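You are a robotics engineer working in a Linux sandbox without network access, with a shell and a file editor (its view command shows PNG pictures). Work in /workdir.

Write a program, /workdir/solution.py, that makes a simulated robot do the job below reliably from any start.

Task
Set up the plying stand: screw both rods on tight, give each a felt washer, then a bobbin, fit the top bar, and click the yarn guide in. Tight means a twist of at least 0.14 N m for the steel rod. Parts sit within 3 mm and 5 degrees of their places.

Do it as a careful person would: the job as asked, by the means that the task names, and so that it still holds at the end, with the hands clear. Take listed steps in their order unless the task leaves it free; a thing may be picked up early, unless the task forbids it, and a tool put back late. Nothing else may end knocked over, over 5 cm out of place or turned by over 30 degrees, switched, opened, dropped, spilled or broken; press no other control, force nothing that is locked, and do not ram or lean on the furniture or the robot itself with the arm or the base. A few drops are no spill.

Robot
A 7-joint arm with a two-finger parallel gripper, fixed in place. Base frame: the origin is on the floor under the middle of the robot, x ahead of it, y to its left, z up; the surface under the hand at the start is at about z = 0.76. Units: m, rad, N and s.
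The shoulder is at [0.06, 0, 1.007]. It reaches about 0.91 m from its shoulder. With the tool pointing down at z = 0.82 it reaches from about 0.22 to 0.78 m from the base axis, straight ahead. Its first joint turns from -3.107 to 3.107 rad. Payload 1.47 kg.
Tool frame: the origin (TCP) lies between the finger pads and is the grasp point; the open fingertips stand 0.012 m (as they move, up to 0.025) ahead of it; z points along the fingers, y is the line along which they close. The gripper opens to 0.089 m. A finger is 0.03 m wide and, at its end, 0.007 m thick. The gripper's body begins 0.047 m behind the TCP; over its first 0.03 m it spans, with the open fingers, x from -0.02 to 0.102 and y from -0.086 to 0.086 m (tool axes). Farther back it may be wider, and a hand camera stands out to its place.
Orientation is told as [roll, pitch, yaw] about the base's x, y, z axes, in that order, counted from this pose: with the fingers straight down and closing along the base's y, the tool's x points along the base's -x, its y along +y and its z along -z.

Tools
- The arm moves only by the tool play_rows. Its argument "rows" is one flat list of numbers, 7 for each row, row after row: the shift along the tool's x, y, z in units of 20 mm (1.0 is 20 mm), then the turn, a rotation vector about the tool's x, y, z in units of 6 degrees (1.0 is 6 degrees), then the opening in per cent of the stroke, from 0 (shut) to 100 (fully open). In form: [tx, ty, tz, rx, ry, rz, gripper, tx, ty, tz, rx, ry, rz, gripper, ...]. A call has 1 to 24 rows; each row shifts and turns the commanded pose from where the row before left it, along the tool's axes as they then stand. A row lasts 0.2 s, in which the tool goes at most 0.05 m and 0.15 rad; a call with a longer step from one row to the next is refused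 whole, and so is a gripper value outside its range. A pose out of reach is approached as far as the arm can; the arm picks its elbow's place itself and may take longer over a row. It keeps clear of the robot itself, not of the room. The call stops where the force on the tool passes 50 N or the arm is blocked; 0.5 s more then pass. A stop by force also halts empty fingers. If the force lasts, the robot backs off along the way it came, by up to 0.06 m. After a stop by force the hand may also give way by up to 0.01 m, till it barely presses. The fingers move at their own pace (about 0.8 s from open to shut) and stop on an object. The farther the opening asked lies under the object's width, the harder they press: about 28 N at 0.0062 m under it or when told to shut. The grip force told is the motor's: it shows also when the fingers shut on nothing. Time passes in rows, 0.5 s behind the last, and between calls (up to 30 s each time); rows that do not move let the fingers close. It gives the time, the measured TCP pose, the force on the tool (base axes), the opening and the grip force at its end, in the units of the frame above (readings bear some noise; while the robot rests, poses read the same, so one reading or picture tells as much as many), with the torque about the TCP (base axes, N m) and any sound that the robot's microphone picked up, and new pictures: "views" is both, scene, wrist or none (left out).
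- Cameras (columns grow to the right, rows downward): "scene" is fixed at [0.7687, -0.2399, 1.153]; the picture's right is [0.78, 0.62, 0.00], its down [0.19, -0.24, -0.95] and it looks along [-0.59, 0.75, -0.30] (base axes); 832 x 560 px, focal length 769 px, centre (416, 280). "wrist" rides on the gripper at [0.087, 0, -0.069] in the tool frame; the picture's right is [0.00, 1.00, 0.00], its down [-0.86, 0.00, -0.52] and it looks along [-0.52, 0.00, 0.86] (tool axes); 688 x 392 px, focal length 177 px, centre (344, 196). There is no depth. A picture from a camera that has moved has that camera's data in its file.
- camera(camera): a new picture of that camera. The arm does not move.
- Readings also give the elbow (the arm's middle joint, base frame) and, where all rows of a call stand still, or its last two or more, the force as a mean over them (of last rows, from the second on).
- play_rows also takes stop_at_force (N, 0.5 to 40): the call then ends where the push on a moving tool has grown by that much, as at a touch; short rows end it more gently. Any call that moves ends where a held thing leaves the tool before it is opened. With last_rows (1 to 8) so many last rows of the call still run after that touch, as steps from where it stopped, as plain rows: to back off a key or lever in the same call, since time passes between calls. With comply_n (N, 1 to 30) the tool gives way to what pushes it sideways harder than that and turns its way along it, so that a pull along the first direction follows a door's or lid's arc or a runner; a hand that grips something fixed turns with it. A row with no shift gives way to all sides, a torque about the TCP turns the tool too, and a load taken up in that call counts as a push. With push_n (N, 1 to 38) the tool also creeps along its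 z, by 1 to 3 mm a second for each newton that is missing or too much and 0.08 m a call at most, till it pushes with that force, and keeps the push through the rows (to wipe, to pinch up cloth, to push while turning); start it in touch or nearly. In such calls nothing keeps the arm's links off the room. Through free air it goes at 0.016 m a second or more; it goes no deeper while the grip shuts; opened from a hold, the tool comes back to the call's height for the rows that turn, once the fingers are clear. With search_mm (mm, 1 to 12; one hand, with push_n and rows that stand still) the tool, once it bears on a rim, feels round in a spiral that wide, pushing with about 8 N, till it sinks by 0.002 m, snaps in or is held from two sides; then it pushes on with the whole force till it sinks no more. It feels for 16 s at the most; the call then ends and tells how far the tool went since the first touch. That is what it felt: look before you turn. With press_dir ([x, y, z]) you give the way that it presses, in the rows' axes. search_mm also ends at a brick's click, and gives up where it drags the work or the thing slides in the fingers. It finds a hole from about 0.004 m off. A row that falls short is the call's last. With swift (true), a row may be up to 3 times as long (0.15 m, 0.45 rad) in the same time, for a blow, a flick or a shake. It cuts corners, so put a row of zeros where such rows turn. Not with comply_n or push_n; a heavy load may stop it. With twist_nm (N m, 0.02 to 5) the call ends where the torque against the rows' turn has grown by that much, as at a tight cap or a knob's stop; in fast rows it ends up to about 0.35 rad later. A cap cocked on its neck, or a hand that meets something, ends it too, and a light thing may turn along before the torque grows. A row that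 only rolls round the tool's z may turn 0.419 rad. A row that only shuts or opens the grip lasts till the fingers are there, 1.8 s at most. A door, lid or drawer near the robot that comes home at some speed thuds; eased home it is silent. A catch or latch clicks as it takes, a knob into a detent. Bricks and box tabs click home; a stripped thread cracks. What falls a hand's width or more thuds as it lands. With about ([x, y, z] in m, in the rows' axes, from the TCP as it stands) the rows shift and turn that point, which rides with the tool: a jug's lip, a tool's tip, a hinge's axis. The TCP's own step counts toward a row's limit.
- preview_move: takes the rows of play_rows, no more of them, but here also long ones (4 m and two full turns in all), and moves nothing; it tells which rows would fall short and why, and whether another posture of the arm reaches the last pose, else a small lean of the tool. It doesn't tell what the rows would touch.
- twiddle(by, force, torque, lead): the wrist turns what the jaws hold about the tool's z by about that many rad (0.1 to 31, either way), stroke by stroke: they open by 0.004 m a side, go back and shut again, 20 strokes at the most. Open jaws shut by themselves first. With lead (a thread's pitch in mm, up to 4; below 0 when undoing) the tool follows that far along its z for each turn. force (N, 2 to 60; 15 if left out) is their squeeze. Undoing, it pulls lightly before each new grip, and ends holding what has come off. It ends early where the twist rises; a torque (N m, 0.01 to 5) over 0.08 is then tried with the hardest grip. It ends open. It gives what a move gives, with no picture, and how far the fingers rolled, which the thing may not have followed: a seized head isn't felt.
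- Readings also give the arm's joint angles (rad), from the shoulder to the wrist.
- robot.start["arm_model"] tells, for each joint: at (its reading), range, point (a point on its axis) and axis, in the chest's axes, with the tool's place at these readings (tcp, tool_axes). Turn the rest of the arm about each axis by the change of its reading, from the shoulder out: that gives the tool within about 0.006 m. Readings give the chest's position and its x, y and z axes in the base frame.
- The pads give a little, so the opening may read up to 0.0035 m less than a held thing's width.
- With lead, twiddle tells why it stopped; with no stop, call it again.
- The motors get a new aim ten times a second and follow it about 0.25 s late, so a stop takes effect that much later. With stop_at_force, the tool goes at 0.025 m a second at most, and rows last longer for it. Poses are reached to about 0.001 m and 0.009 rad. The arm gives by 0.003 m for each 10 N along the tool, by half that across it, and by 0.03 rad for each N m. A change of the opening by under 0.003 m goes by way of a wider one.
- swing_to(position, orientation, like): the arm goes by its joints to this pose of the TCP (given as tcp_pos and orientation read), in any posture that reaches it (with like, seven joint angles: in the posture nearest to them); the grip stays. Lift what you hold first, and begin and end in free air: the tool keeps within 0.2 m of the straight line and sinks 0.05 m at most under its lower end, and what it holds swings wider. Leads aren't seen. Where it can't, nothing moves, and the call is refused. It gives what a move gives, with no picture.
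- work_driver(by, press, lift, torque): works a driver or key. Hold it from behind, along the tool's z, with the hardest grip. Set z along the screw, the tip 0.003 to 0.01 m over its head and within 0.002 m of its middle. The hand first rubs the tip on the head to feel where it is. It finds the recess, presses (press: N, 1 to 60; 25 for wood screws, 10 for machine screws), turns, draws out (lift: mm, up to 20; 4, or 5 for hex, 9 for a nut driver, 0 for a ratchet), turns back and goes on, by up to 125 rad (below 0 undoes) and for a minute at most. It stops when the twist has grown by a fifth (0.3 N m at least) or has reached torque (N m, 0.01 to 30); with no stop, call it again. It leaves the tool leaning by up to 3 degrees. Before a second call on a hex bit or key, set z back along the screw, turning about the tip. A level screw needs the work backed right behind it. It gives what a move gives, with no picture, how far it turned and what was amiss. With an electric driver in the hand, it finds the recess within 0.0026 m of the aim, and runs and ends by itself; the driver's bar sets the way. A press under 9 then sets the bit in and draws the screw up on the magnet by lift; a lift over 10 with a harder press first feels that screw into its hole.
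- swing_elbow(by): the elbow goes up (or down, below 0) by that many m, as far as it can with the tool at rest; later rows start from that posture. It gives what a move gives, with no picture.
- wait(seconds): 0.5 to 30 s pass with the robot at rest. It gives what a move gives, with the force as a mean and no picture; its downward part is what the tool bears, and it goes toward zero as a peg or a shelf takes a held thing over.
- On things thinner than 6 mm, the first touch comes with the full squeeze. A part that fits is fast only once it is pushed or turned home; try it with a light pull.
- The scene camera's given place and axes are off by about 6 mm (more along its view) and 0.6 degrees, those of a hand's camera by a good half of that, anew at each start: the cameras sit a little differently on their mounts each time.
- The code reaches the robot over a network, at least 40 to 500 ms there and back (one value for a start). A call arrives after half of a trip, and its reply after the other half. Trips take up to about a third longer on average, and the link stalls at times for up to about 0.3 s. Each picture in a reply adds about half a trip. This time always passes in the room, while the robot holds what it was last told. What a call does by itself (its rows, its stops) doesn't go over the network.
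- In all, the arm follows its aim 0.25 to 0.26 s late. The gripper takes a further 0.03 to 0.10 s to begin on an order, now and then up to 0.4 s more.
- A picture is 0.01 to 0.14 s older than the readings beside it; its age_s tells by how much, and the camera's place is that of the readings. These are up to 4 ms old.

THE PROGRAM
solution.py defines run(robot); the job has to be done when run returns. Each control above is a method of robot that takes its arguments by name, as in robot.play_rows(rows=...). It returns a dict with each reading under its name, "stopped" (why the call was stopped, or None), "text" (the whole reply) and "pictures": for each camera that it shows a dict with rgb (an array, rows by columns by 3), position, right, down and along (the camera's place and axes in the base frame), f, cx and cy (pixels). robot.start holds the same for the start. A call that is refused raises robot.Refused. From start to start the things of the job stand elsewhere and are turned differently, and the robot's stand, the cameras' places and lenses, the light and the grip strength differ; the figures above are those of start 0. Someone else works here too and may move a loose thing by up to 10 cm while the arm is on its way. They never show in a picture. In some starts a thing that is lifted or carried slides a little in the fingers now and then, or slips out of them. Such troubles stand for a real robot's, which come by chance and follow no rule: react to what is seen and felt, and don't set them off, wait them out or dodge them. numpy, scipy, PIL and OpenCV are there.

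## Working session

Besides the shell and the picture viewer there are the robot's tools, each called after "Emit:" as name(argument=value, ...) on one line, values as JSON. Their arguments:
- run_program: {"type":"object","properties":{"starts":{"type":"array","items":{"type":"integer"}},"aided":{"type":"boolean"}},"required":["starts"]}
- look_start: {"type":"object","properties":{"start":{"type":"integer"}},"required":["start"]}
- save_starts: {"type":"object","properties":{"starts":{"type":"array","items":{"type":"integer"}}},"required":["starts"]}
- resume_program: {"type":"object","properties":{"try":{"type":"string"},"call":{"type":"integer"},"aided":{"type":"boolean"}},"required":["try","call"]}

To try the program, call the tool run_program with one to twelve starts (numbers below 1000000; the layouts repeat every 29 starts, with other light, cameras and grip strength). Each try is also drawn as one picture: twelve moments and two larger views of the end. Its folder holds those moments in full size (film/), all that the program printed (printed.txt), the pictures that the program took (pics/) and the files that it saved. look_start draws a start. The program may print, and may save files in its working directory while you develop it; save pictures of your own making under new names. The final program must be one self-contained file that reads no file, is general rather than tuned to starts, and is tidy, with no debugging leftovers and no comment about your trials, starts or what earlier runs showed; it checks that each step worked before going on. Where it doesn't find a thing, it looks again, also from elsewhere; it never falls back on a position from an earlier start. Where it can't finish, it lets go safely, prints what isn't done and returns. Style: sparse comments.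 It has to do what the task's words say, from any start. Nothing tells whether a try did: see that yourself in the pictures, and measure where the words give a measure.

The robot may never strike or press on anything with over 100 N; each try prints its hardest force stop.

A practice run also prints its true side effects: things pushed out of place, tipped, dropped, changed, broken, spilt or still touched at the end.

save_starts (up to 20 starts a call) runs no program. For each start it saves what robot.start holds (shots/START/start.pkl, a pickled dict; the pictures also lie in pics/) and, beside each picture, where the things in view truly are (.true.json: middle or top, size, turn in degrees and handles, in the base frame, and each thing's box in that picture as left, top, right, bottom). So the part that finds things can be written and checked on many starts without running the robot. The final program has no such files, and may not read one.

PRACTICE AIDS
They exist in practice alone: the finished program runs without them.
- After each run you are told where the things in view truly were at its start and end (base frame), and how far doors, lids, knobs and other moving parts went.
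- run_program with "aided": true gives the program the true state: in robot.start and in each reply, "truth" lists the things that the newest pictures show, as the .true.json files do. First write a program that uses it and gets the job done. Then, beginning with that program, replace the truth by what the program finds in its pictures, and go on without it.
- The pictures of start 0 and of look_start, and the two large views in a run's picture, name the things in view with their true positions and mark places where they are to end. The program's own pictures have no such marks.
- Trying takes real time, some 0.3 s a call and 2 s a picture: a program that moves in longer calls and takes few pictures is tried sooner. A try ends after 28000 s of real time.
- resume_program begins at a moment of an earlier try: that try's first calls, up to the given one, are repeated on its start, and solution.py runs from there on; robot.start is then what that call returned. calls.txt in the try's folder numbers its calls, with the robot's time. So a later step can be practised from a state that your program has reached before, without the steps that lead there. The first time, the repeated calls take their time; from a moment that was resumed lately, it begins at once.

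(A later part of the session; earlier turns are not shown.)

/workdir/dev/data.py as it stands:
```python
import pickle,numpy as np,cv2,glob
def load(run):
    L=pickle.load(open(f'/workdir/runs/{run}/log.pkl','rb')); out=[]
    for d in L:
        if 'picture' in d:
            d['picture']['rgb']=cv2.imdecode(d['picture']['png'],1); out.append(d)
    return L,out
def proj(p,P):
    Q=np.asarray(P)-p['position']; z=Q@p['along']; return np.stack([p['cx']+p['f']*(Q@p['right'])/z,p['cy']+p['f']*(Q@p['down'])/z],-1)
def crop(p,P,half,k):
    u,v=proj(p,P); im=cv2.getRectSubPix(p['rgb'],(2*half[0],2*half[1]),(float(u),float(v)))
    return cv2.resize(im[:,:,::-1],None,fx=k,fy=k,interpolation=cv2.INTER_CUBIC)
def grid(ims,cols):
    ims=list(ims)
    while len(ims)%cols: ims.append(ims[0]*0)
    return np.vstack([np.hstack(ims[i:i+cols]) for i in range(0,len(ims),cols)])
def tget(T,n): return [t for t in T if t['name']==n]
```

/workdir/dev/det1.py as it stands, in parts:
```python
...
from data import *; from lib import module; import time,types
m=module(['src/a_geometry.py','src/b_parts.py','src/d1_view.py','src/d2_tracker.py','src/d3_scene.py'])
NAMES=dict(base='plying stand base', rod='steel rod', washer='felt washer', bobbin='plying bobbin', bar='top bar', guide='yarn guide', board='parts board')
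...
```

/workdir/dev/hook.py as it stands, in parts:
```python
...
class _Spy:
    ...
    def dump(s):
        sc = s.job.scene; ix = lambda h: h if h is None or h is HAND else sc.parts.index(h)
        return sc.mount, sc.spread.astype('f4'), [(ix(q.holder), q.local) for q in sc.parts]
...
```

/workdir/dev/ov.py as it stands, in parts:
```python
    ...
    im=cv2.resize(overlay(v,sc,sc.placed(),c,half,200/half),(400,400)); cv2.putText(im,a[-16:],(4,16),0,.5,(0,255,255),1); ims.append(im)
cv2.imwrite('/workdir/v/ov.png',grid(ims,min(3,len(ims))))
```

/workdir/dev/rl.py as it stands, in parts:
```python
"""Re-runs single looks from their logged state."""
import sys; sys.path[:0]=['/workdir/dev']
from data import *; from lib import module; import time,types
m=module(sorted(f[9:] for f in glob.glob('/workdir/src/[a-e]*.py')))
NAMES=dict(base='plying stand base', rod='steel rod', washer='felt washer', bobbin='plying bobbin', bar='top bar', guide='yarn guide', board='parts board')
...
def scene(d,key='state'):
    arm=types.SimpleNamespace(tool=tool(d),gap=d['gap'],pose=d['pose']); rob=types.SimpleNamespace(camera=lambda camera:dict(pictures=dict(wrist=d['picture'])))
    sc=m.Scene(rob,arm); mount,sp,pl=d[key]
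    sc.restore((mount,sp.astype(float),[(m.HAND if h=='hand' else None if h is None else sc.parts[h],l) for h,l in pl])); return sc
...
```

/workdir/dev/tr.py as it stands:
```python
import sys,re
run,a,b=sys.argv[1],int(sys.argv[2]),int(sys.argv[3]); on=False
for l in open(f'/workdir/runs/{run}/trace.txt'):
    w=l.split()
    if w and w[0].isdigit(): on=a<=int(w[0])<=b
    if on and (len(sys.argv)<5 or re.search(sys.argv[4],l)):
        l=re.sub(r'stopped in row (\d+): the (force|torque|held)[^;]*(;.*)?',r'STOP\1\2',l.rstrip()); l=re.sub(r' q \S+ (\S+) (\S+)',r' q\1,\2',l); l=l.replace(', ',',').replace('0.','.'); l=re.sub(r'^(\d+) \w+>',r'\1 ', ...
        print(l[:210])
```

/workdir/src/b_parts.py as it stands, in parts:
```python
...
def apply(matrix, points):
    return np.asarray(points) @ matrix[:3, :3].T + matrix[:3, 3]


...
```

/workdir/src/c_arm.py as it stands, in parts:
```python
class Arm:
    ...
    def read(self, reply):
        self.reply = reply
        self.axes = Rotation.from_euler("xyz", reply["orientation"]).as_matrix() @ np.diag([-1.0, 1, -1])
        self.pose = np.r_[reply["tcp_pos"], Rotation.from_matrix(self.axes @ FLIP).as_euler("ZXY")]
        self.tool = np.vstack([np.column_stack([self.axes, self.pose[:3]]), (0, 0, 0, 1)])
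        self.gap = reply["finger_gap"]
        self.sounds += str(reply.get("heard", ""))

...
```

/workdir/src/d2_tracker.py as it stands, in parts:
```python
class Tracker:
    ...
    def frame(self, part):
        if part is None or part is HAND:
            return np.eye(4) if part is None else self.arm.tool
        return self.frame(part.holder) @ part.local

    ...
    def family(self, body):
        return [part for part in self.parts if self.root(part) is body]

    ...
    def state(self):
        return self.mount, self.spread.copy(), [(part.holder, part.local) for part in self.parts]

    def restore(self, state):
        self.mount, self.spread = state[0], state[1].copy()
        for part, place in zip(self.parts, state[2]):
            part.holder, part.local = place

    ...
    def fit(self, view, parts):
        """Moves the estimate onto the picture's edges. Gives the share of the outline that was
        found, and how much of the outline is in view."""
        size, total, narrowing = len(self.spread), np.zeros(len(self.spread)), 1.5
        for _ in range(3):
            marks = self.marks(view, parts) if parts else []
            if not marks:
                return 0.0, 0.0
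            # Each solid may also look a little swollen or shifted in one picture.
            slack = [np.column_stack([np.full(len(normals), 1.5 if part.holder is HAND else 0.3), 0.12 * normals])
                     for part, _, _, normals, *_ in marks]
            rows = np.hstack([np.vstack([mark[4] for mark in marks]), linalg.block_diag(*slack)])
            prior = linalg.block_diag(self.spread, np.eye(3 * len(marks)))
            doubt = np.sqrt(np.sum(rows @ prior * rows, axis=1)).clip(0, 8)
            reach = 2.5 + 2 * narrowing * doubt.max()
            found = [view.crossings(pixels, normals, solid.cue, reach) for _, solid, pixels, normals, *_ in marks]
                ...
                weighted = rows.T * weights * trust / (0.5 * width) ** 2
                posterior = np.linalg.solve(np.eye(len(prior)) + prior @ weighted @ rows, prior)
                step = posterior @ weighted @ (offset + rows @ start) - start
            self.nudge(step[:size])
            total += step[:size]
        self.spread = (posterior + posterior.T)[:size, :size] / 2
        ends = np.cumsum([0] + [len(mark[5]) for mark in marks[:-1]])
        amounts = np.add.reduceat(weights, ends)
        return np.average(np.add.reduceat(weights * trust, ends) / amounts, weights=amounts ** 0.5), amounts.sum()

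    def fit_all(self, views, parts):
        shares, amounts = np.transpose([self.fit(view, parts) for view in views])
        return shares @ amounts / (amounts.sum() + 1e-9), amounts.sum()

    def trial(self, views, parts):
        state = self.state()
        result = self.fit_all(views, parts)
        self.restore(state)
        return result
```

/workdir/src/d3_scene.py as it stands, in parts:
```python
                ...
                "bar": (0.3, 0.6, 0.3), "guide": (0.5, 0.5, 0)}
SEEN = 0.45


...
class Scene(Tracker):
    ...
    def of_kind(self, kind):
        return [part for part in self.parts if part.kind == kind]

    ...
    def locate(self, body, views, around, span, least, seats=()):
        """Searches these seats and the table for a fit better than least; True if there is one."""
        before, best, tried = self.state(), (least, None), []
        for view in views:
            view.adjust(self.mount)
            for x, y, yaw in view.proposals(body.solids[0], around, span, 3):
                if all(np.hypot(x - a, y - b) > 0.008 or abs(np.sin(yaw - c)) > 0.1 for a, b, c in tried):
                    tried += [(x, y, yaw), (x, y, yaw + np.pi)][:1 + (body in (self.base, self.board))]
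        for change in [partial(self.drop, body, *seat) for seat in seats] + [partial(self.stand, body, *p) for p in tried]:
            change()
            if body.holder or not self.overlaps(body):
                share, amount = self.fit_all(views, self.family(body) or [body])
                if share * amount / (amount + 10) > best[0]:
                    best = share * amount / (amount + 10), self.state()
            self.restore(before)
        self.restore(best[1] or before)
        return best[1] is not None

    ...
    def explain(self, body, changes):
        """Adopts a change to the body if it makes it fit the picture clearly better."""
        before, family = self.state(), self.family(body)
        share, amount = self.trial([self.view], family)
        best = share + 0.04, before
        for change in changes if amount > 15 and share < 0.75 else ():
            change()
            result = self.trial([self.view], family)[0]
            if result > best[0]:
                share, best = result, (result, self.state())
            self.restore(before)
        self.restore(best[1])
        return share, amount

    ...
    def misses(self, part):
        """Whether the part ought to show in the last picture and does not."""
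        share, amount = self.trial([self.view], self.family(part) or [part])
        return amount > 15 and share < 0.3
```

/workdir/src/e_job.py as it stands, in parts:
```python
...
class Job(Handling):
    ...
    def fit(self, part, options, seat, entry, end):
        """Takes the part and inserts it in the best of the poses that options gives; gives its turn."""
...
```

Emit:
run_program(starts=[58,59,62,63,65,67,72,73,77,78], aided=true)

```text
start 58: the program ran to its end; ended at 224 s after 147 calls; force stops 0; side effects: ply bobbin1 on the floor; ply rod1 was dropped, not set down; ply rod2 was dropped, not set down; ply bobbin1 was dropped, not set down; picture: runs/017_start58/film.png
truly, at the start (base frame, m): plying stand base middle [0.309, 0.428, 0.779], turned 140.0 degrees; felt washer middle [0.522, 0.374, 0.789], turned -62.0 degrees; plying bobbin middle [0.373, 0.239, 0.81], turned -178.0 degrees; felt washer middle [0.554, 0.313, 0.789], turned -62.0 degrees; plying bobbin middle [0.486, 0.592, 0.81], turned -112.0 degrees; top bar middle [0.225, 0.605, 0.767], turned -135.0 degrees; steel rod middle [0.577, 0.398, 0.856], turned -62.0 degrees; steel rod middle [0.605, 0.345, 0.856], turned -62.0 degrees; yarn guide middle [0.485, 0.315, 0.81], turned -62.0 degrees; parts board middle [0.538, 0.343, 0.775], turned -62.0 degrees; ball winder core middle [0.473, 0.714, 0.807], turned -45.0 degrees
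truly, at the end (base frame, m): plying stand base middle [0.309, 0.428, 0.779], turned 140.0 degrees; felt washer middle [0.326, 0.443, 0.792], turned 39.0 degrees; plying bobbin middle [0.93, -0.391, 0.029], turned -46.0 degrees; felt washer middle [0.554, 0.313, 0.789], turned -62.0 degrees; plying bobbin middle [0.486, 0.592, 0.81], turned -112.0 degrees; top bar middle [0.25, 0.571, 0.767], turned -111.0 degrees; steel rod middle [0.434, 0.357, 0.769], turned -19.0 degrees; steel rod middle [0.479, 0.367, 0.856], turned -32.0 degrees; yarn guide middle [0.432, 0.564, 0.769], turned 49.0 degrees; parts board middle [0.538, 0.343, 0.775], turned -62.0 degrees
truly, parts that move: ball winder crank turns from 0 (shut) to 360 (open) degrees: 0 at the start, 0 to 0 on the way, 0 at the end; ball winder chuck turns from 0 (shut) to 360 (open) degrees: 0 at the start, 0 to 0 on the way, 0 at the end; ball winder guide arm turns from 0 (shut) to 75 (open) degrees: 0 at the start, 0 to 0 on the way, 0 at the end
guide off by 9: 'snap'

start 59: the program ran to its end; ended at 210 s after 133 calls; force stops 0; side effects: ply bobbin1 was dropped, not set down; ply rod2 was dropped, not set down; ply rod1 was dropped, not set down; picture: runs/017_start59/film.png
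truly, at the start (base frame, m): plying stand base middle [0.352, 0.306, 0.779], turned 126.0 degrees; felt washer middle [0.519, 0.227, 0.789], turned -50.0 degrees; plying bobbin middle [0.483, 0.403, 0.81], turned -9.0 degrees; felt washer middle [0.564, 0.174, 0.789], turned -50.0 degrees; plying bobbin middle [0.27, 0.464, 0.81], turned -12.0 degrees; top bar middle [0.367, 0.573, 0.767], turned 125.0 degrees; steel rod middle [0.568, 0.262, 0.856], turned -50.0 degrees; steel rod middle [0.607, 0.217, 0.856], turned -50.0 degrees; yarn guide middle [0.496, 0.162, 0.81], turned -50.0 degrees; parts board middle [0.542, 0.201, 0.775], turned -50.0 degrees
truly, at the end (base frame, m): plying stand base middle [0.352, 0.306, 0.779], turned 126.0 degrees; felt washer middle [0.527, 0.147, 0.781], turned -58.0 degrees; plying bobbin middle [0.372, 0.31, 0.815], turned -43.0 degrees; felt washer middle [0.588, 0.192, 0.79], turned -57.0 degrees; plying bobbin middle [0.27, 0.464, 0.81], turned -12.0 degrees; top bar middle [0.398, 0.415, 0.771], turned 139.0 degrees; steel rod middle [0.565, 0.223, 0.783], turned -139.0 degrees; steel rod middle [0.43, 0.261, 0.867], turned 52.0 degrees; yarn guide middle [0.522, 0.18, 0.787], turned -81.0 degrees; parts board middle [0.542, 0.201, 0.775], turned -50.0 degrees; ball winder core middle [0.438, 0.679, 0.807], turned -45.0 degrees; ball winder crank middle [0.693, 0.311, 0.823], turned to 0.0 degrees (shut 0.0, open 360.0); ball winder core middle [0.537, 0.665, 0.807], turned -45.0 degrees
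truly, parts that move: ball winder crank turns from 0 (shut) to 360 (open) degrees: 0 at the start, 0 to 0 on the way, 0 at the end; ball winder chuck turns from 0 (shut) to 360 (open) degrees: 0 at the start, 0 to 0 on the way, 0 at the end; ball winder guide arm turns from 0 (shut) to 75 (open) degrees: 0 at the start, 0 to 0 on the way, 0 at the end
guide off by 9: ''
washer the washer is not where it was

start 62: the program ran to its end; ended at 99 s after 51 calls; force stops 0; side effects: ply rod1 is still touched; picture: runs/017_start62/film.png
truly, at the start (base frame, m): plying stand base middle [0.435, 0.301, 0.779], turned 175.0 degrees; felt washer middle [0.597, 0.218, 0.789], turned -44.0 degrees; plying bobbin middle [0.334, 0.429, 0.81], turned 137.0 degrees; felt washer middle [0.647, 0.171, 0.789], turned -44.0 degrees; plying bobbin middle [0.469, 0.534, 0.81], turned -127.0 degrees; top bar middle [0.233, 0.589, 0.767], turned -149.0 degrees; steel rod middle [0.642, 0.259, 0.856], turned -44.0 degrees; steel rod middle [0.685, 0.217, 0.856], turned -44.0 degrees; yarn guide middle [0.58, 0.151, 0.81], turned -44.0 degrees
truly, at the end (base frame, m): plying stand base middle [0.435, 0.301, 0.779], turned 175.0 degrees; felt washer middle [0.597, 0.219, 0.789], turned -43.0 degrees; plying bobbin middle [0.334, 0.429, 0.81], turned 137.0 degrees; felt washer middle [0.647, 0.171, 0.789], turned -44.0 degrees; plying bobbin middle [0.469, 0.534, 0.81], turned -127.0 degrees; top bar middle [0.233, 0.589, 0.767], turned -149.0 degrees; steel rod middle [0.642, 0.258, 0.856], turned -31.0 degrees; steel rod middle [0.685, 0.217, 0.856], turned -44.0 degrees; yarn guide middle [0.581, 0.165, 0.787], turned 13.0 degrees; ball winder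 crank middle [0.763, 0.311, 0.823], turned to 0.0 degrees (shut 0.0, open 360.0); parts board middle [0.622, 0.195, 0.775], turned -44.0 degrees; ball winder chuck middle [0.819, 0.468, 0.811], turned to 0.0 degrees (shut 0.0, open 360.0); ball winder guide arm middle [0.919, 0.411, 0.868], turned to 0.0 degrees (shut 0.0, open 75.0); ball winder core middle [0.608, 0.665, 0.807], turned -45.0 degrees
truly, parts that move: ball winder crank turns from 0 (shut) to 360 (open) degrees: 0 at the start, 0 to 0 on the way, 0 at the end; ball winder chuck turns from 0 (shut) to 360 (open) degrees: 0 at the start, 0 to 0 on the way, 0 at the end; ball winder guide arm turns from 0 (shut) to 75 (open) degrees: 0 at the start, 0 to 0 on the way, 0 at the end
guide off by -44: 'snap'
rod the rod slipped out of the fingers

start 63: the program ran to its end; ended at 257 s after 150 calls; force stops 0; side effects: ply rod1 was dropped, not set down; ply bobbin2 was dropped, not set down; ply rod2 was dropped, not set down; picture: runs/017_start63/film.png
truly, at the start (base frame, m): plying stand base middle [0.427, 0.444, 0.779], turned 121.0 degrees; felt washer middle [0.471, 0.276, 0.789], turned -47.0 degrees; plying bobbin middle [0.187, 0.69, 0.81], turned 6.0 degrees; felt washer middle [0.518, 0.225, 0.789], turned -47.0 degrees; plying bobbin middle [0.297, 0.574, 0.81], turned -78.0 degrees; top bar middle [0.259, 0.416, 0.767], turned 112.0 degrees; steel rod middle [0.518, 0.313, 0.856], turned -47.0 degrees; steel rod middle [0.559, 0.27, 0.856], turned -47.0 degrees; yarn guide middle [0.451, 0.21, 0.81], turned -47.0 degrees; parts board middle [0.494, 0.251, 0.775], turned -47.0 degrees; ball winder core middle [0.438, 0.75, 0.807], turned -45.0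 degrees
truly, at the end (base frame, m): plying stand base middle [0.427, 0.444, 0.779], turned 121.0 degrees; felt washer middle [0.416, 0.43, 0.801], turned -138.0 degrees; plying bobbin middle [0.187, 0.69, 0.81], turned 6.0 degrees; felt washer middle [0.518, 0.225, 0.789], turned -47.0 degrees; plying bobbin middle [0.315, 0.56, 0.81], turned -77.0 degrees; top bar middle [0.324, 0.449, 0.767], turned 97.0 degrees; steel rod middle [0.413, 0.455, 0.867], turned -159.0 degrees; steel rod middle [0.536, 0.295, 0.856], turned -63.0 degrees; yarn guide middle [0.178, 0.035, 0.055], turned 145.0 degrees
truly, parts that move: ball winder crank turns from 0 (shut) to 360 (open) degrees: 0 at the start, 0 to 0 on the way, 0 at the end; ball winder chuck turns from 0 (shut) to 360 (open) degrees: 0 at the start, 0 to 0 on the way, 0 at the end; ball winder guide arm turns from 0 (shut) to 75 (open) degrees: 0 at the start, 0 to 0 on the way, 0 at the end
guide off by 19: 'snap'
washer it found no way there; nothing moved

start 65: the program ran to its end; ended at 260 s after 150 calls; force stops 0; side effects: ply rod1 was dropped, not set down; ply bobbin1 was dropped, not set down; ply rod2 was dropped, not set down; picture: runs/017_start65/film.png
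truly, at the start (base frame, m): plying stand base middle [0.405, 0.324, 0.779], turned 142.0 degrees; felt washer middle [0.551, 0.179, 0.789], turned -39.0 degrees; plying bobbin middle [0.252, 0.409, 0.81], turned 14.0 degrees; felt washer middle [0.605, 0.136, 0.789], turned -39.0 degrees; plying bobbin middle [0.289, 0.577, 0.81], turned -7.0 degrees; top bar middle [0.447, 0.519, 0.767], turned 168.0 degrees; steel rod middle [0.592, 0.223, 0.856], turned -39.0 degrees; steel rod middle [0.639, 0.186, 0.856], turned -39.0 degrees; yarn guide middle [0.541, 0.111, 0.81], turned -39.0 degrees
truly, at the end (base frame, m): plying stand base middle [0.405, 0.324, 0.779], turned 142.0 degrees; felt washer middle [0.416, 0.299, 0.792], turned -126.0 degrees; plying bobbin middle [0.211, 0.387, 0.789], turned 33.0 degrees; felt washer middle [0.605, 0.136, 0.789], turned -39.0 degrees; plying bobbin middle [0.289, 0.577, 0.81], turned -7.0 degrees; top bar middle [0.447, 0.419, 0.771], turned 120.0 degrees; steel rod middle [0.456, 0.314, 0.867], turned -104.0 degrees; steel rod middle [0.562, 0.3, 0.769], turned 153.0 degrees; yarn guide middle [0.544, 0.223, 0.769], turned 132.0 degrees; ball winder core middle [0.474, 0.644, 0.807], turned -45.0 degrees; ball winder core middle [0.573, 0.63, 0.807], turned -45.0 degrees
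truly, parts that move: ball winder crank turns from 0 (shut) to 360 (open) degrees: 0 at the start, 0 to 0 on the way, 0 at the end; ball winder chuck turns from 0 (shut) to 360 (open) degrees: 0 at the start, 0 to 0 on the way, 0 at the end; ball winder guide arm turns from 0 (shut) to 75 (open) degrees: 0 at the start, 0 to 0 on the way, 0 at the end
guide off by -9: 'snap'

start 67: the program ran to its end; ended at 205 s after 134 calls; force stops 0; side effects: ply rod1 was dropped, not set down; ply rod2 was dropped, not set down; ply bobbin2 was dropped, not set down; picture: runs/017_start67/film.png
truly, at the start (base frame, m): plying stand base middle [0.389, 0.457, 0.779], turned 28.0 degrees; felt washer middle [0.504, 0.204, 0.789], turned -51.0 degrees; plying bobbin middle [0.204, 0.393, 0.81], turned 92.0 degrees; felt washer middle [0.548, 0.151, 0.789], turned -51.0 degrees; plying bobbin middle [0.319, 0.28, 0.81], turned 7.0 degrees; top bar middle [0.131, 0.545, 0.767], turned -42.0 degrees; steel rod middle [0.553, 0.239, 0.856], turned -51.0 degrees; steel rod middle [0.591, 0.192, 0.856], turned -51.0 degrees; yarn guide middle [0.479, 0.14, 0.81], turned -51.0 degrees
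truly, at the end (base frame, m): plying stand base middle [0.389, 0.457, 0.779], turned 28.0 degrees; felt washer middle [0.5, 0.268, 0.763], turned -69.0 degrees; plying bobbin middle [0.203, 0.393, 0.81], turned 92.0 degrees; felt washer middle [0.548, 0.151, 0.789], turned -51.0 degrees; plying bobbin middle [0.267, 0.337, 0.789], turned -22.0 degrees; top bar middle [0.098, 0.607, 0.767], turned -41.0 degrees; steel rod middle [0.579, 0.379, 0.775], turned -23.0 degrees; steel rod middle [0.466, 0.364, 0.838], turned -62.0 degrees; yarn guide middle [0.429, 0.231, 0.769], turned 166.0 degrees; parts board middle [0.526, 0.177, 0.775], turned -51.0 degrees; ball winder crank middle [0.693, 0.311, 0.823], turned to 0.0 degrees (shut 0.0, open 360.0); ball winder core middle [0.438, 0.679, 0.807], turned -45.0 degrees; ball winder core middle [0.537, 0.665, 0.807], turned -45.0 degrees
truly, parts that move: ball winder crank turns from 0 (shut) to 360 (open) degrees: 0 at the start, 0 to 0 on the way, 0 at the end; ball winder chuck turns from 0 (shut) to 360 (open) degrees: 0 at the start, 0 to 0 on the way, 0 at the end; ball winder guide arm turns from 0 (shut) to 75 (open) degrees: 0 at the start, 0 to 0 on the way, 0 at the end
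guide off by -67: ''
bar the bar has been moved

start 72: the program ran to its end; ended at 137 s after 79 calls; force stops 0; side effects: none; picture: runs/017_start72/film.png
truly, at the start (base frame, m): plying stand base middle [0.431, 0.299, 0.779], turned 52.0 degrees; felt washer middle [0.53, 0.208, 0.789], turned -28.0 degrees; plying bobbin middle [0.295, 0.356, 0.81], turned -39.0 degrees; felt washer middle [0.591, 0.176, 0.789], turned -28.0 degrees; plying bobbin middle [0.331, 0.509, 0.81], turned -25.0 degrees; top bar middle [0.182, 0.447, 0.767], turned 172.0 degrees; steel rod middle [0.562, 0.259, 0.856], turned -28.0 degrees; steel rod middle [0.615, 0.231, 0.856], turned -28.0 degrees; yarn guide middle [0.532, 0.139, 0.81], turned -28.0 degrees; parts board middle [0.561, 0.192, 0.775], turned -28.0 degrees
truly, at the end (base frame, m): plying stand base middle [0.431, 0.299, 0.779], turned 52.0 degrees; felt washer middle [0.528, 0.203, 0.791], turned -22.0 degrees; plying bobbin middle [0.29, 0.358, 0.81], turned -44.0 degrees; felt washer middle [0.591, 0.176, 0.789], turned -28.0 degrees; plying bobbin middle [0.331, 0.509, 0.81], turned -25.0 degrees; top bar middle [0.182, 0.447, 0.767], turned 172.0 degrees; steel rod middle [0.585, 0.375, 0.776], turned -33.0 degrees; steel rod middle [0.615, 0.231, 0.856], turned -28.0 degrees; yarn guide middle [0.545, 0.146, 0.787], turned 39.0 degrees; parts board middle [0.56, 0.192, 0.775], turned -28.0 degrees; ball winder core middle [0.474, 0.644, 0.807], turned -45.0 degrees; ball winder core middle [0.573, 0.63, 0.807], turned -45.0 degrees
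truly, parts that move: ball winder crank turns from 0 (shut) to 360 (open) degrees: 0 at the start, 0 to 0 on the way, 0 at the end; ball winder chuck turns from 0 (shut) to 360 (open) degrees: 0 at the start, 0 to 0 on the way, 0 at the end; ball winder guide arm turns from 0 (shut) to 75 (open) degrees: 0 at the start, 0 to 0 on the way, 0 at the end
guide off by 73: 'snap'
washer the washer is not where it was
bobbin the bobbin slipped out of the fingers

start 73: the program ran to its end; ended at 199 s after 135 calls; force stops 0; side effects: none; picture: runs/017_start73/film.png
truly, at the start (base frame, m): plying stand base middle [0.492, 0.474, 0.779], turned -47.0 degrees; felt washer middle [0.558, 0.304, 0.789], turned -63.0 degrees; plying bobbin middle [0.314, 0.565, 0.81], turned 14.0 degrees; felt washer middle [0.59, 0.243, 0.789], turned -63.0 degrees; plying bobbin middle [0.244, 0.659, 0.81], turned 44.0 degrees; top bar middle [0.391, 0.66, 0.767], turned 157.0 degrees; steel rod middle [0.613, 0.327, 0.856], turned -63.0 degrees; steel rod middle [0.641, 0.274, 0.856], turned -63.0 degrees; yarn guide middle [0.52, 0.246, 0.81], turned -63.0 degrees; parts board middle [0.574, 0.273, 0.775], turned -63.0 degrees
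truly, at the end (base frame, m): plying stand base middle [0.492, 0.474, 0.779], turned -47.0 degrees; felt washer middle [0.541, 0.435, 0.8], turned 41.0 degrees; plying bobbin middle [0.422, 0.744, 0.789], turned -21.0 degrees; felt washer middle [0.59, 0.243, 0.789], turned -63.0 degrees; plying bobbin middle [0.244, 0.659, 0.81], turned 44.0 degrees; top bar middle [0.392, 0.662, 0.767], turned 159.0 degrees; steel rod middle [0.513, 0.427, 0.867], turned -145.0 degrees; steel rod middle [0.604, 0.287, 0.783], turned -157.0 degrees; yarn guide middle [0.527, 0.221, 0.787], turned 28.0 degrees
truly, parts that move: ball winder crank turns from 0 (shut) to 360 (open) degrees: 0 at the start, 0 to 0 on the way, 0 at the end; ball winder chuck turns from 0 (shut) to 360 (open) degrees: 0 at the start, 0 to 0 on the way, 0 at the end; ball winder guide arm turns from 0 (shut) to 75 (open) degrees: 0 at the start, 0 to 0 on the way, 0 at the end
guide off by 5: 'snap'
bar the hand met something near the bar

start 77: the program ran to its end; ended at 209 s after 147 calls; force stops 0; side effects: ply bobbin1 on the floor; ply bobbin1 was dropped, not set down; ply rod2 was dropped, not set down; ply rod1 was dropped, not set down; picture: runs/017_start77/film.png
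truly, at the start (base frame, m): plying stand base middle [0.454, 0.497, 0.779], turned 105.0 degrees; felt washer middle [0.543, 0.257, 0.789], turned -53.0 degrees; plying bobbin middle [0.359, 0.318, 0.81], turned -2.0 degrees; felt washer middle [0.585, 0.202, 0.789], turned -53.0 degrees; plying bobbin middle [0.254, 0.42, 0.81], turned 81.0 degrees; top bar middle [0.313, 0.643, 0.767], turned -39.0 degrees; steel rod middle [0.594, 0.289, 0.856], turned -53.0 degrees; steel rod middle [0.63, 0.241, 0.856], turned -53.0 degrees; yarn guide middle [0.516, 0.194, 0.81], turned -53.0 degrees; parts board middle [0.564, 0.23, 0.775], turned -53.0 degrees
truly, at the end (base frame, m): plying stand base middle [0.454, 0.497, 0.779], turned 105.0 degrees; felt washer middle [0.543, 0.255, 0.789], turned -47.0 degrees; felt washer middle [0.585, 0.202, 0.789], turned -53.0 degrees; plying bobbin middle [0.254, 0.42, 0.81], turned 81.0 degrees; top bar middle [0.362, 0.53, 0.788], turned 31.0 degrees; steel rod middle [0.523, 0.389, 0.789], turned -124.0 degrees; steel rod middle [0.705, 0.322, 0.769], turned -151.0 degrees; yarn guide middle [0.535, 0.309, 0.775], turned 34.0 degrees; parts board middle [0.565, 0.229, 0.775], turned -53.0 degrees; ball winder crank middle [0.728, 0.347, 0.823], turned to 0.0 degrees (shut 0.0, open 360.0)
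truly, parts that move: ball winder crank turns from 0 (shut) to 360 (open) degrees: 0 at the start, 0 to 0 on the way, 0 at the end; ball winder chuck turns from 0 (shut) to 360 (open) degrees: 0 at the start, 0 to 0 on the way, 0 at the end; ball winder guide arm turns from 0 (shut) to 75 (open) degrees: 0 at the start, 0 to 0 on the way, 0 at the end
guide off by 35: ''
washer the hand met something near the washer

start 78: the program ran to its end; ended at 232 s after 119 calls; force stops 0; side effects: ply guide on the floor; ply bobbin1 was dropped, not set down; ply rod1 was dropped, not set down; ply rod2 was dropped, not set down; picture: runs/017_start78/film.png
truly, at the start (base frame, m): plying stand base middle [0.448, 0.438, 0.779], turned -68.0 degrees; felt washer middle [0.539, 0.229, 0.789], turned -40.0 degrees; plying bobbin middle [0.283, 0.37, 0.81], turned 51.0 degrees; felt washer middle [0.591, 0.184, 0.789], turned -40.0 degrees; plying bobbin middle [0.303, 0.609, 0.81], turned -100.0 degrees; top bar middle [0.24, 0.489, 0.767], turned 83.0 degrees; steel rod middle [0.581, 0.272, 0.856], turned -40.0 degrees; steel rod middle [0.627, 0.233, 0.856], turned -40.0 degrees; yarn guide middle [0.526, 0.161, 0.81], turned -40.0 degrees; parts board middle [0.565, 0.206, 0.775], turned -40.0 degrees
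truly, at the end (base frame, m): plying stand base middle [0.448, 0.438, 0.779], turned -68.0 degrees; felt washer middle [0.531, 0.228, 0.79], turned -49.0 degrees; plying bobbin middle [0.114, 0.164, 0.096], turned 87.0 degrees; felt washer middle [0.591, 0.184, 0.789], turned -40.0 degrees; plying bobbin middle [0.303, 0.609, 0.81], turned -100.0 degrees; top bar middle [0.202, 0.546, 0.767], turned 84.0 degrees; steel rod middle [0.529, 0.346, 0.838], turned 0.0 degrees; steel rod middle [0.558, 0.458, 0.769], turned 35.0 degrees; ball winder core middle [0.473, 0.714, 0.807], turned -45.0 degrees
truly, parts that move: ball winder crank turns from 0 (shut) to 360 (open) degrees: 0 at the start, 0 to 0 on the way, 0 at the end; ball winder chuck turns from 0 (shut) to 360 (open) degrees: 0 at the start, 0 to 0 on the way, 0 at the end; ball winder guide arm turns from 0 (shut) to 75 (open) degrees: 0 at the start, 0 to 0 on the way, 0 at the end
guide off by 28: 'snap'
washer the washer is not where it was
bar the bar has been moved
```

```bash
cd /workdir; cat > dev/dropset.py <<'E'
"""Fallen parts of the drop runs: three lookout views, the scene state and the true centre."""
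import sys; sys.path[:0]=['/workdir/dev']
from rl import *
D=[]
for run in sorted(glob.glob('/workdir/runs/017*')):
    L,P=load(run[14:]); ds=[d for d in P if 'dropped' in d]
    for i in range(0,len(ds),3):
        g=ds[i:i+3]; kind=g[0]['dropped']; sc=scene(g[0]); T=sum((tget(d['truth'],NAMES[kind]) for d in g),[])
        known=[m.apply(sc.frame(p),(0,0,p.height/2)) for p in sc.of_kind(kind) if p.local is not None]+[e['centre'] for e in D if e['run']==run[-7:] and e['kind']==kind and e['centre'] is not None]
        T=[t for t in T if all(np.linalg.norm(np.subtract(t['centre'],c))>.012 for c in known)]
        t=min(T,key=lambda t:-min([np.linalg.norm(np.subtract(t['centre'],c)) for c in known]+[1])) if T else None
        D.append(dict(run=run[-7:],kind=kind,views=[{k:d[k] for k in ('n','pose','gap','state','picture')} for d in g],centre=t and np.array(t['centre']),yaw=t and t['yaw'],size=t and t.get('size')))
ims=[]
for e in D:
    if e['kind'] in('rod','guide') and e['centre'] is not None and e['centre'][2]>.7 and e['centre'][2]<.8:
        im=crop(e['views'][1]['picture'],e['centre'],(50,50),2); cv2.putText(im,'%s %s %.3f'%(e['run'][-2:],e['kind'],e['centre'][2]),(2,12),0,.45,(0,255,255),1); ims.append(im)
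cv2.imwrite('/workdir/v/ov.png',grid(ims,6))
for e in D:
    for v in e['views']: v['picture'].pop('rgb')
pickle.dump(D,open('/workdir/dev/drops.pkl','wb')); print(len(D)); print(tget(g[0]['truth'],'steel rod'))
E
OMP_NUM_THREADS=1 python3 dev/dropset.py
```

```text
45
[{'name': 'steel rod', 'centre': [0.529, 0.346, 0.838], 'size': [0.025, 0.025, 0.156], 'yaw': 0.0, 'tilt': 0, 'foot_top_z': [0.76, 0.916]}, {'name': 'steel rod', 'centre': [0.558, 0.458, 0.769], 'size': [0.025, 0.025, 0.156], 'yaw': 35.0, 'tilt': 94, 'foot_top_z': [0.746, 0.791]}]
```

View /workdir/v/ov.png

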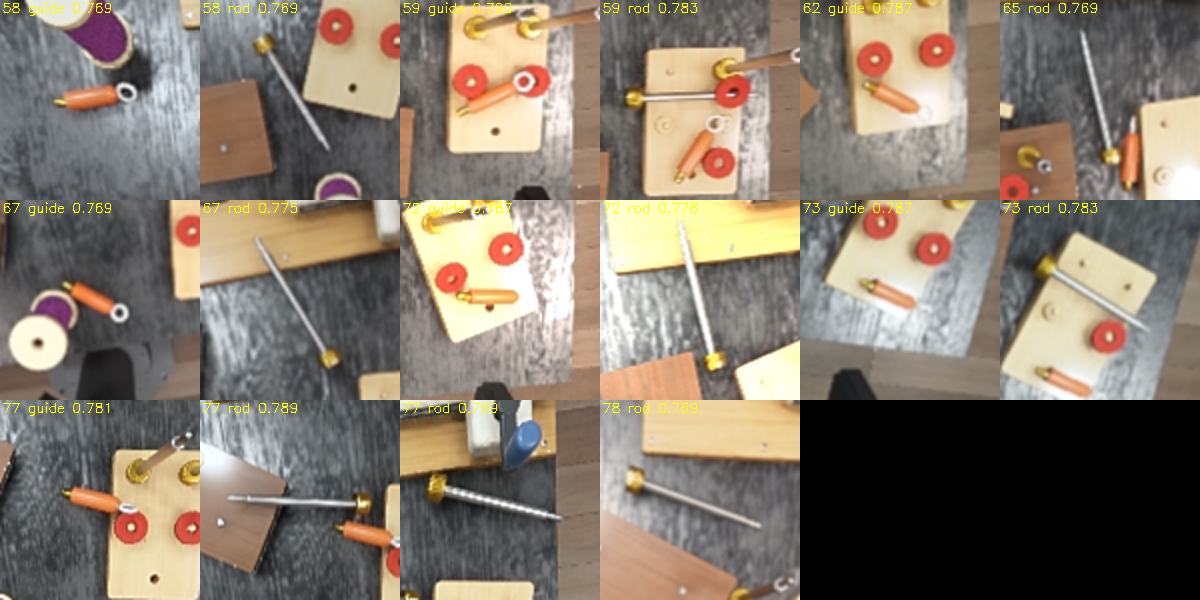

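```bash
cd /workdir; python3 - <<'E'
import pickle,glob,numpy as np
for run in sorted(glob.glob('runs/01[67]*')):
    L=pickle.load(open(run+'/log.pkl','rb')); out=[]; z0=None
    ds=[d for d in L if 'fit_guide' in d['stack']] or L[:30]
    for d in ds:
        if 'shut' in d['stack'] and z0 is None: z0=d['tcp_pos'][2]
        if 'tcp_pos' in d and z0 and ('lower' in d['stack'] or d['stack'][-2:]==['fit_guide','shift'] or 'release' in d['stack']):
            out.append('%s %.1f F%.0f%s %s'%('rel' if 'release' in d['stack'] else 'low' if 'lower' in d['stack'] else 'press',1000*(d['tcp_pos'][2]-z0-.011),d['ft_force'][2],'!'*bool(d['stopped']),d.get('heard','')))
    print(run[-11:],' | '.join(out[:7]))
E
```

```text
016_start11 low -0.1 F-0! snap | rel 0.0 F0 
016_start26 low -0.1 F0! snap | rel 0.1 F-0 
016_start30 low 0.1 F0! snap | rel 0.1 F1 
016_start32 low 13.2 F0!  | low -0.7 F1! snap | rel 0.4 F-0 
016_start33 low 0.4 F-2! snap | rel 1.4 F-0 
016_start34 low 0.4 F-0! snap | rel 0.2 F-1 
016_start36 low 0.2 F-2! snap | rel 0.4 F-1 
016_start37 low 14.4 F-0  | press 13.9 F9  | rel 13.7 F-0 
016_start38 
016_start39 low 0.1 F-1! snap | rel 1.0 F1 
016_start41 low 0.1 F-1! snap | rel 1.1 F0 
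016_start42 low 0.4 F-1! snap | rel 1.0 F0 
017_start58 low -0.1 F-2! snap
017_start59 low 13.5 F0!  | low 13.6 F0! 
017_start62 low 0.3 F-1! snap
017_start63 low 0.4 F-0! snap
017_start65 low 0.4 F-1! snap
017_start67 low 13.8 F0!  | low 13.4 F0! 
017_start72 low -0.4 F-0! snap
017_start73 low 0.4 F-1! snap
017_start77 low 14.1 F1!  | low 14.2 F1! 
017_start78 low 0.4 F-0! snap
```

```bash
cd /workdir; for r in 59 77; do python3 dev/tr.py 017_start$r 18 40 | cut -c1-150 | grep -v camera | head -22; echo; done
```

```text
18 present>travel t36 [.4953,.164,1.0666] [-.003,.171,-2.442] F [1.0,.0,-.1] -.01 gap .019 q1.988,-.426
19 present>travel t39 [.3822,.3295,.9109] [-.004,.176,-2.34] F [-.8,-1.4,.3] -.03 gap .019 q2.346,-.059
20 settle>swing t40 [.382,.3293,.9116] [-.005,.176,-2.34] F [.2,-.7,-.8] -.03 gap .019 q2.344,-.059
   ##    base .72 [-.5  .2  . ] guideH .81 [ -2.6  -2.2 -1.2] moved [-6.  -.   8.5]
22 settle>swing t42 [.3821,.3298,.9116] [-.005,.222,-2.339] F [.4,.1,-.1] .03 gap .019 q2.388,-.082
23 descend>shift t44 [.3823,.3293,.8937] [-.005,.22,-2.339] F [.2,.5,.0] .01 gap .019 q2.41,-.065
24 present>shift t44 [.3825,.3294,.8942] [-.005,.222,-2.339] F [.1,.3,-.3] .01 gap .019 q2.409,-.066
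   ##    base .67 [-.3  .2  . ] guideH .83 [-1.6 -1.4 -9.5] moved [-.2 -.1 -.3]
26 settle>swing t47 [.3826,.3299,.8885] [-.005,.222,-2.339] F [-.3,.0,-.5] .01 gap .019 q2.414,-.058
27 descend>shift t48 [.3821,.3294,.8758] [-.005,.222,-2.339] F [-.6,-.9,.4] .03 gap .019 q2.429,-.042 STOP4force
28 descend>shift t50 [.3823,.3296,.8759] [-.005,.222,-2.339] F [-.1,-.2,.4] .02 gap .019 q2.429,-.04 STOP2force
   ## guide off by 9: ''
29 shift t51 [.3826,.3299,.9061] [-.005,.222,-2.339] F [.5,.9,-.1] .0 gap .019 q2.393,-.077
30 travel>p2 t53 [.3822,.3287,1.0766] [-.005,.22,-2.339] F [.3,.6,.0] -.02 gap .019 q2.042,-.122
31 travel>p2 t56 [.4975,.1641,1.0138] [-.002,.173,-2.438] F [.4,-.5,-.4] -.02 gap .0886 q2.117,-.435 heard: thud
32 travel t58 [.5047,.2304,1.0997] [.0,.352,-1.44] F [1.0,.7,.1] -.01 gap .0886 q1.714,-1.442
33 settle>swing t59 [.5045,.2284,1.1] [.0,.354,-1.443] F [-1.0,-.6,-1.0] .01 gap .0886 q1.717,-1.443
35 travel t62 [.4243,.2972,1.0994] [.003,.349,-2.454] F [1.4,.0,-.4] -.02 gap .0886 q2.084,-.134
36 settle>swing t63 [.4243,.2972,1.0995] [.003,.351,-2.456] F [-.7,-.9,.0] .03 gap .0886 q2.084,-.133
38 travel t66 [.3733,.39,1.1004] [-.005,.349,2.808] F [.1,1.0,.2] -.02 gap .0886 q1.717,1.438
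39 settle>swing t67 [.3732,.3899,1.1004] [-.005,.349,2.81] F [.5,-.3,.0] .03 gap .0886 q1.717,1.435

   ##    guideH .83 [ .3 -.6 -.3] moved [.3 .2 .2]
19 present>travel t35 [.5177,.1925,1.0703] [.0,.171,-2.497] F [-.1,-.5,.4] .0 gap .0193 q1.876,-.304
20 present>travel t38 [.4926,.508,.9108] [.004,.173,-2.279] F [.3,-.1,-.4] -.01 gap .0193 q1.415,.188
21 settle>swing t39 [.4907,.508,.9117] [.004,.173,-2.278] F [.0,-.6,.2] .0 gap .0193 q1.421,.19
   ##    base .82 [ .6 -.8  . ] guideH .76 [-1.4 -1.1 -6.7] moved [-5.2 -.   5.5]
23 settle>swing t41 [.4913,.508,.9112] [-.002,.21,-2.28] F [-.6,.0,-.3] .01 gap .0193 q1.475,.194
24 descend>shift t42 [.4915,.5077,.8914] [.0,.208,-2.28] F [.4,-1.1,.6] .02 gap .0193 q1.501,.202
25 present>shift t43 [.4914,.5077,.8913] [-.002,.208,-2.28] F [.2,-.1,.4] -.01 gap .0193 q1.501,.202
   ##    base .78 [ .6 -.8  . ] guideH .78 [-.9 -.9 -6.3] moved [-.1 -.1  . ]
27 settle>swing t45 [.4915,.5078,.8867] [.0,.208,-2.28] F [-.2,1.0,-.5] .05 gap .0193 q1.506,.204
28 descend>shift t47 [.4915,.5091,.8771] [-.003,.211,-2.28] F [.3,.4,.8] .0 gap .0193 q1.513,.209 STOP4force
29 descend>shift t48 [.4913,.5084,.8772] [-.002,.213,-2.28] F [.1,.1,.8] .0 gap .0193 q1.522,.209 STOP2force
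30 present>shift t49 [.4916,.5072,.8914] [-.002,.215,-2.279] F [-.4,-.5,-.7] -.01 gap .0193 q1.511,.201
   ##    base .77 [ .6 -.7  . ] guideH .75 [-.6 -1.2 -6. ] moved [-.3 -.2 -.3]
32 settle>swing t50 [.4914,.5074,.8858] [.004,.22,-2.276] F [.2,.1,-.1] -.02 gap .0193 q1.525,.208
33 descend>shift t52 [.4908,.509,.8772] [.004,.222,-2.278] F [-.3,.3,.7] -.01 gap .0193 q1.529,.215 STOP4force
34 descend>shift t53 [.4907,.5082,.8765] [.004,.22,-2.278] F [.1,-.7,-.4] -.01 gap .0193 q1.532,.215 STOP2force
35 present>shift t54 [.492,.508,.8919] [.004,.222,-2.278] F [-.7,.4,.8] -.03 gap .0193 q1.515,.204
   ##    base .78 [ .4 -1.   . ] guideH .77 [-.1 -.6 -4.4] moved [-.6 -.2 -1.3]
37 settle>swing t56 [.4903,.5087,.8845] [.008,.229,-2.276] F [.7,-.3,-1.6] .02 gap .0193 q1.534,.216
38 descend>shift t58 [.4912,.5087,.8766] [.008,.227,-2.276] F [-1.0,.2,-.2] .01 gap .0193 q1.541,.218 STOP4force
39 descend>shift t59 [.4908,.5084,.8673] [.01,.229,-2.276] F [-.1,-.6,-1.1] .05 gap .0193 q1.552,.225
```

```bash
cd /workdir; python3 - <<'E'
def sub(f,a,b):
    s=open(f).read(); assert s.count(a)==1,(f,a,s.count(a)); open(f,'w').write(s.replace(a,b))
D2,D3,J='src/d2_tracker.py','src/d3_scene.py','src/e_job.py'
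sub(D2,'''        """Moves the estimate onto the picture's edges. Gives the share of the outline that was
        found, and how much of the outline is in view."""''','''        """Moves the estimate onto the picture's edges. Gives the share of the outline that was
        found, how much of the outline is in view, and the move's square in standard deviations."""''')
sub(D2,'return 0.0, 0.0','return 0.0, 0.0, 0.0')
sub(D2,'''        return np.average(np.add.reduceat(weights * trust, ends) / amounts, weights=amounts ** 0.5), amounts.sum()
''','''        share = np.average(np.add.reduceat(weights * trust, ends) / amounts, weights=amounts ** 0.5)
        return share, amounts.sum(), total @ (weighted @ (offset - rows @ step))[:size]
''')
sub(D2,'''        shares, amounts = np.transpose([self.fit(view, parts) for view in views])
        return shares @ amounts / (amounts.sum() + 1e-9), amounts.sum()
''','''        shares, amounts, strains = np.transpose([self.fit(view, parts) for view in views])
        return shares @ amounts / (amounts.sum() + 1e-9), amounts.sum(), strains.sum()
''')
sub(D3,'''        share, amount = self.trial([self.view], family)
        best = share + 0.04, before
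        for change in changes if amount > 15 and share < 0.75 else ():
            change()
            result = self.trial([self.view], family)[0]
            if result > best[0]:
                share, best = result, (result, self.state())
            self.restore(before)
''','''        share, amount, strain = self.trial([self.view], family)
        best = share - STRAIN * strain + 0.04, before
        for change in changes if amount > 15 and best[0] < 0.76 else ():
            change()
            result, _, strain = self.trial([self.view], family)
            if result - STRAIN * strain > best[0]:
                share, best = result, (result - STRAIN * strain, self.state())
            self.restore(before)
''')
sub(D3,'SEEN = 0.45','SEEN = 0.45\nSTRAIN = 0.015')
sub(D3,'share, amount = self.fit_all(','share, amount, _ = self.fit_all(')
sub(D3,'''        share, amount = self.trial([self.view], self.family(part) or [part])''','''        share, amount, _ = self.trial([self.view], self.family(part) or [part])''')
E
export OMP_NUM_THREADS=1; python3 dev/heldset.py 014 015 016 017 | cut -c1-250; python3 dev/heldeval.py > /tmp/e0 2>&1 & python3 dev/heldeval.py "STRAIN=.03" > /tmp/e1 2>&1; wait; cat /tmp/e0 /tmp/e1
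```

```text
rod 119 mean [-0.06 -0.   -0.03] sd [0.62 0.33 0.57] max [2.1 0.9 2.4] slid [[-1, 0, -3], [-1, 0, -3], [1, 0, -15], [1, 0, -15], [0, 0, -16]]
washer 107 mean [ 0.06 -0.01  0.21] sd [0.62 0.33 0.55] max [1.9 0.7 2. ] slid [[0, 0, 4], [0, 0, 3]]
bobbin 105 mean [0.17 0.   0.23] sd [0.6  0.37 0.38] max [1.6 1.  1.3] slid [[-1, 0, -6], [-1, 0, -6], [1, -1, -16], [1, -1, -18], [0, 0, -19]]
bar 53 mean [ 0.08 -0.08  0.05] sd [0.53 0.32 0.41] max [1.1 0.7 0.8] slid [[0, 1, -3], [0, 0, -3], [0, 0, -3], [0, 0, -3]]
guide 73 mean [ 0.17 -0.16 -0.08] sd [0.54 0.4  0.42] max [1.6 1.1 1.3] slid []
rod 71 rms [0.66 1.81 0.34] max [2.  9.2 1.1]
washer 76 rms [0.77 0.79 0.85] max [1.9 2.2 2.3]
bobbin 64 rms [0.84 0.76 0.72] max [1.6 2.6 1.6]
bar 33 rms [0.55 0.49 0.51] max [1.  1.2 1.2]
guide 50 rms [0.72 0.58 0.45] max [1.5 1.4 1. ]
6 start11:287 was[-2,-1,-1] start22:131 rod[-1,0,4] start32:151 rod[0,0,3] start38:239 rod[-1,-1,5] start38:243 rod[-1,0,5] start38:248 rod[-2,0,9]
rod 71 rms [0.64 3.08 0.32] max [ 2.  15.9  0.9]
washer 76 rms [0.77 0.8  0.85] max [1.9 2.2 2.3]
bobbin 64 rms [0.85 0.77 0.72] max [1.6 2.6 1.6]
bar 33 rms [0.57 0.49 0.52] max [1.  1.2 1.2]
guide 50 rms [0.76 0.78 0.43] max [1.5 2.3 1.1]
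7 start11:287 was[-2,-1,-1] start22:131 rod[-1,0,4] start32:151 rod[0,0,3] start38:239 rod[1,-1,15] start38:243 rod[1,0,16] start38:248 rod[-2,0,9] start42:26 rod[0,0,-3]
```

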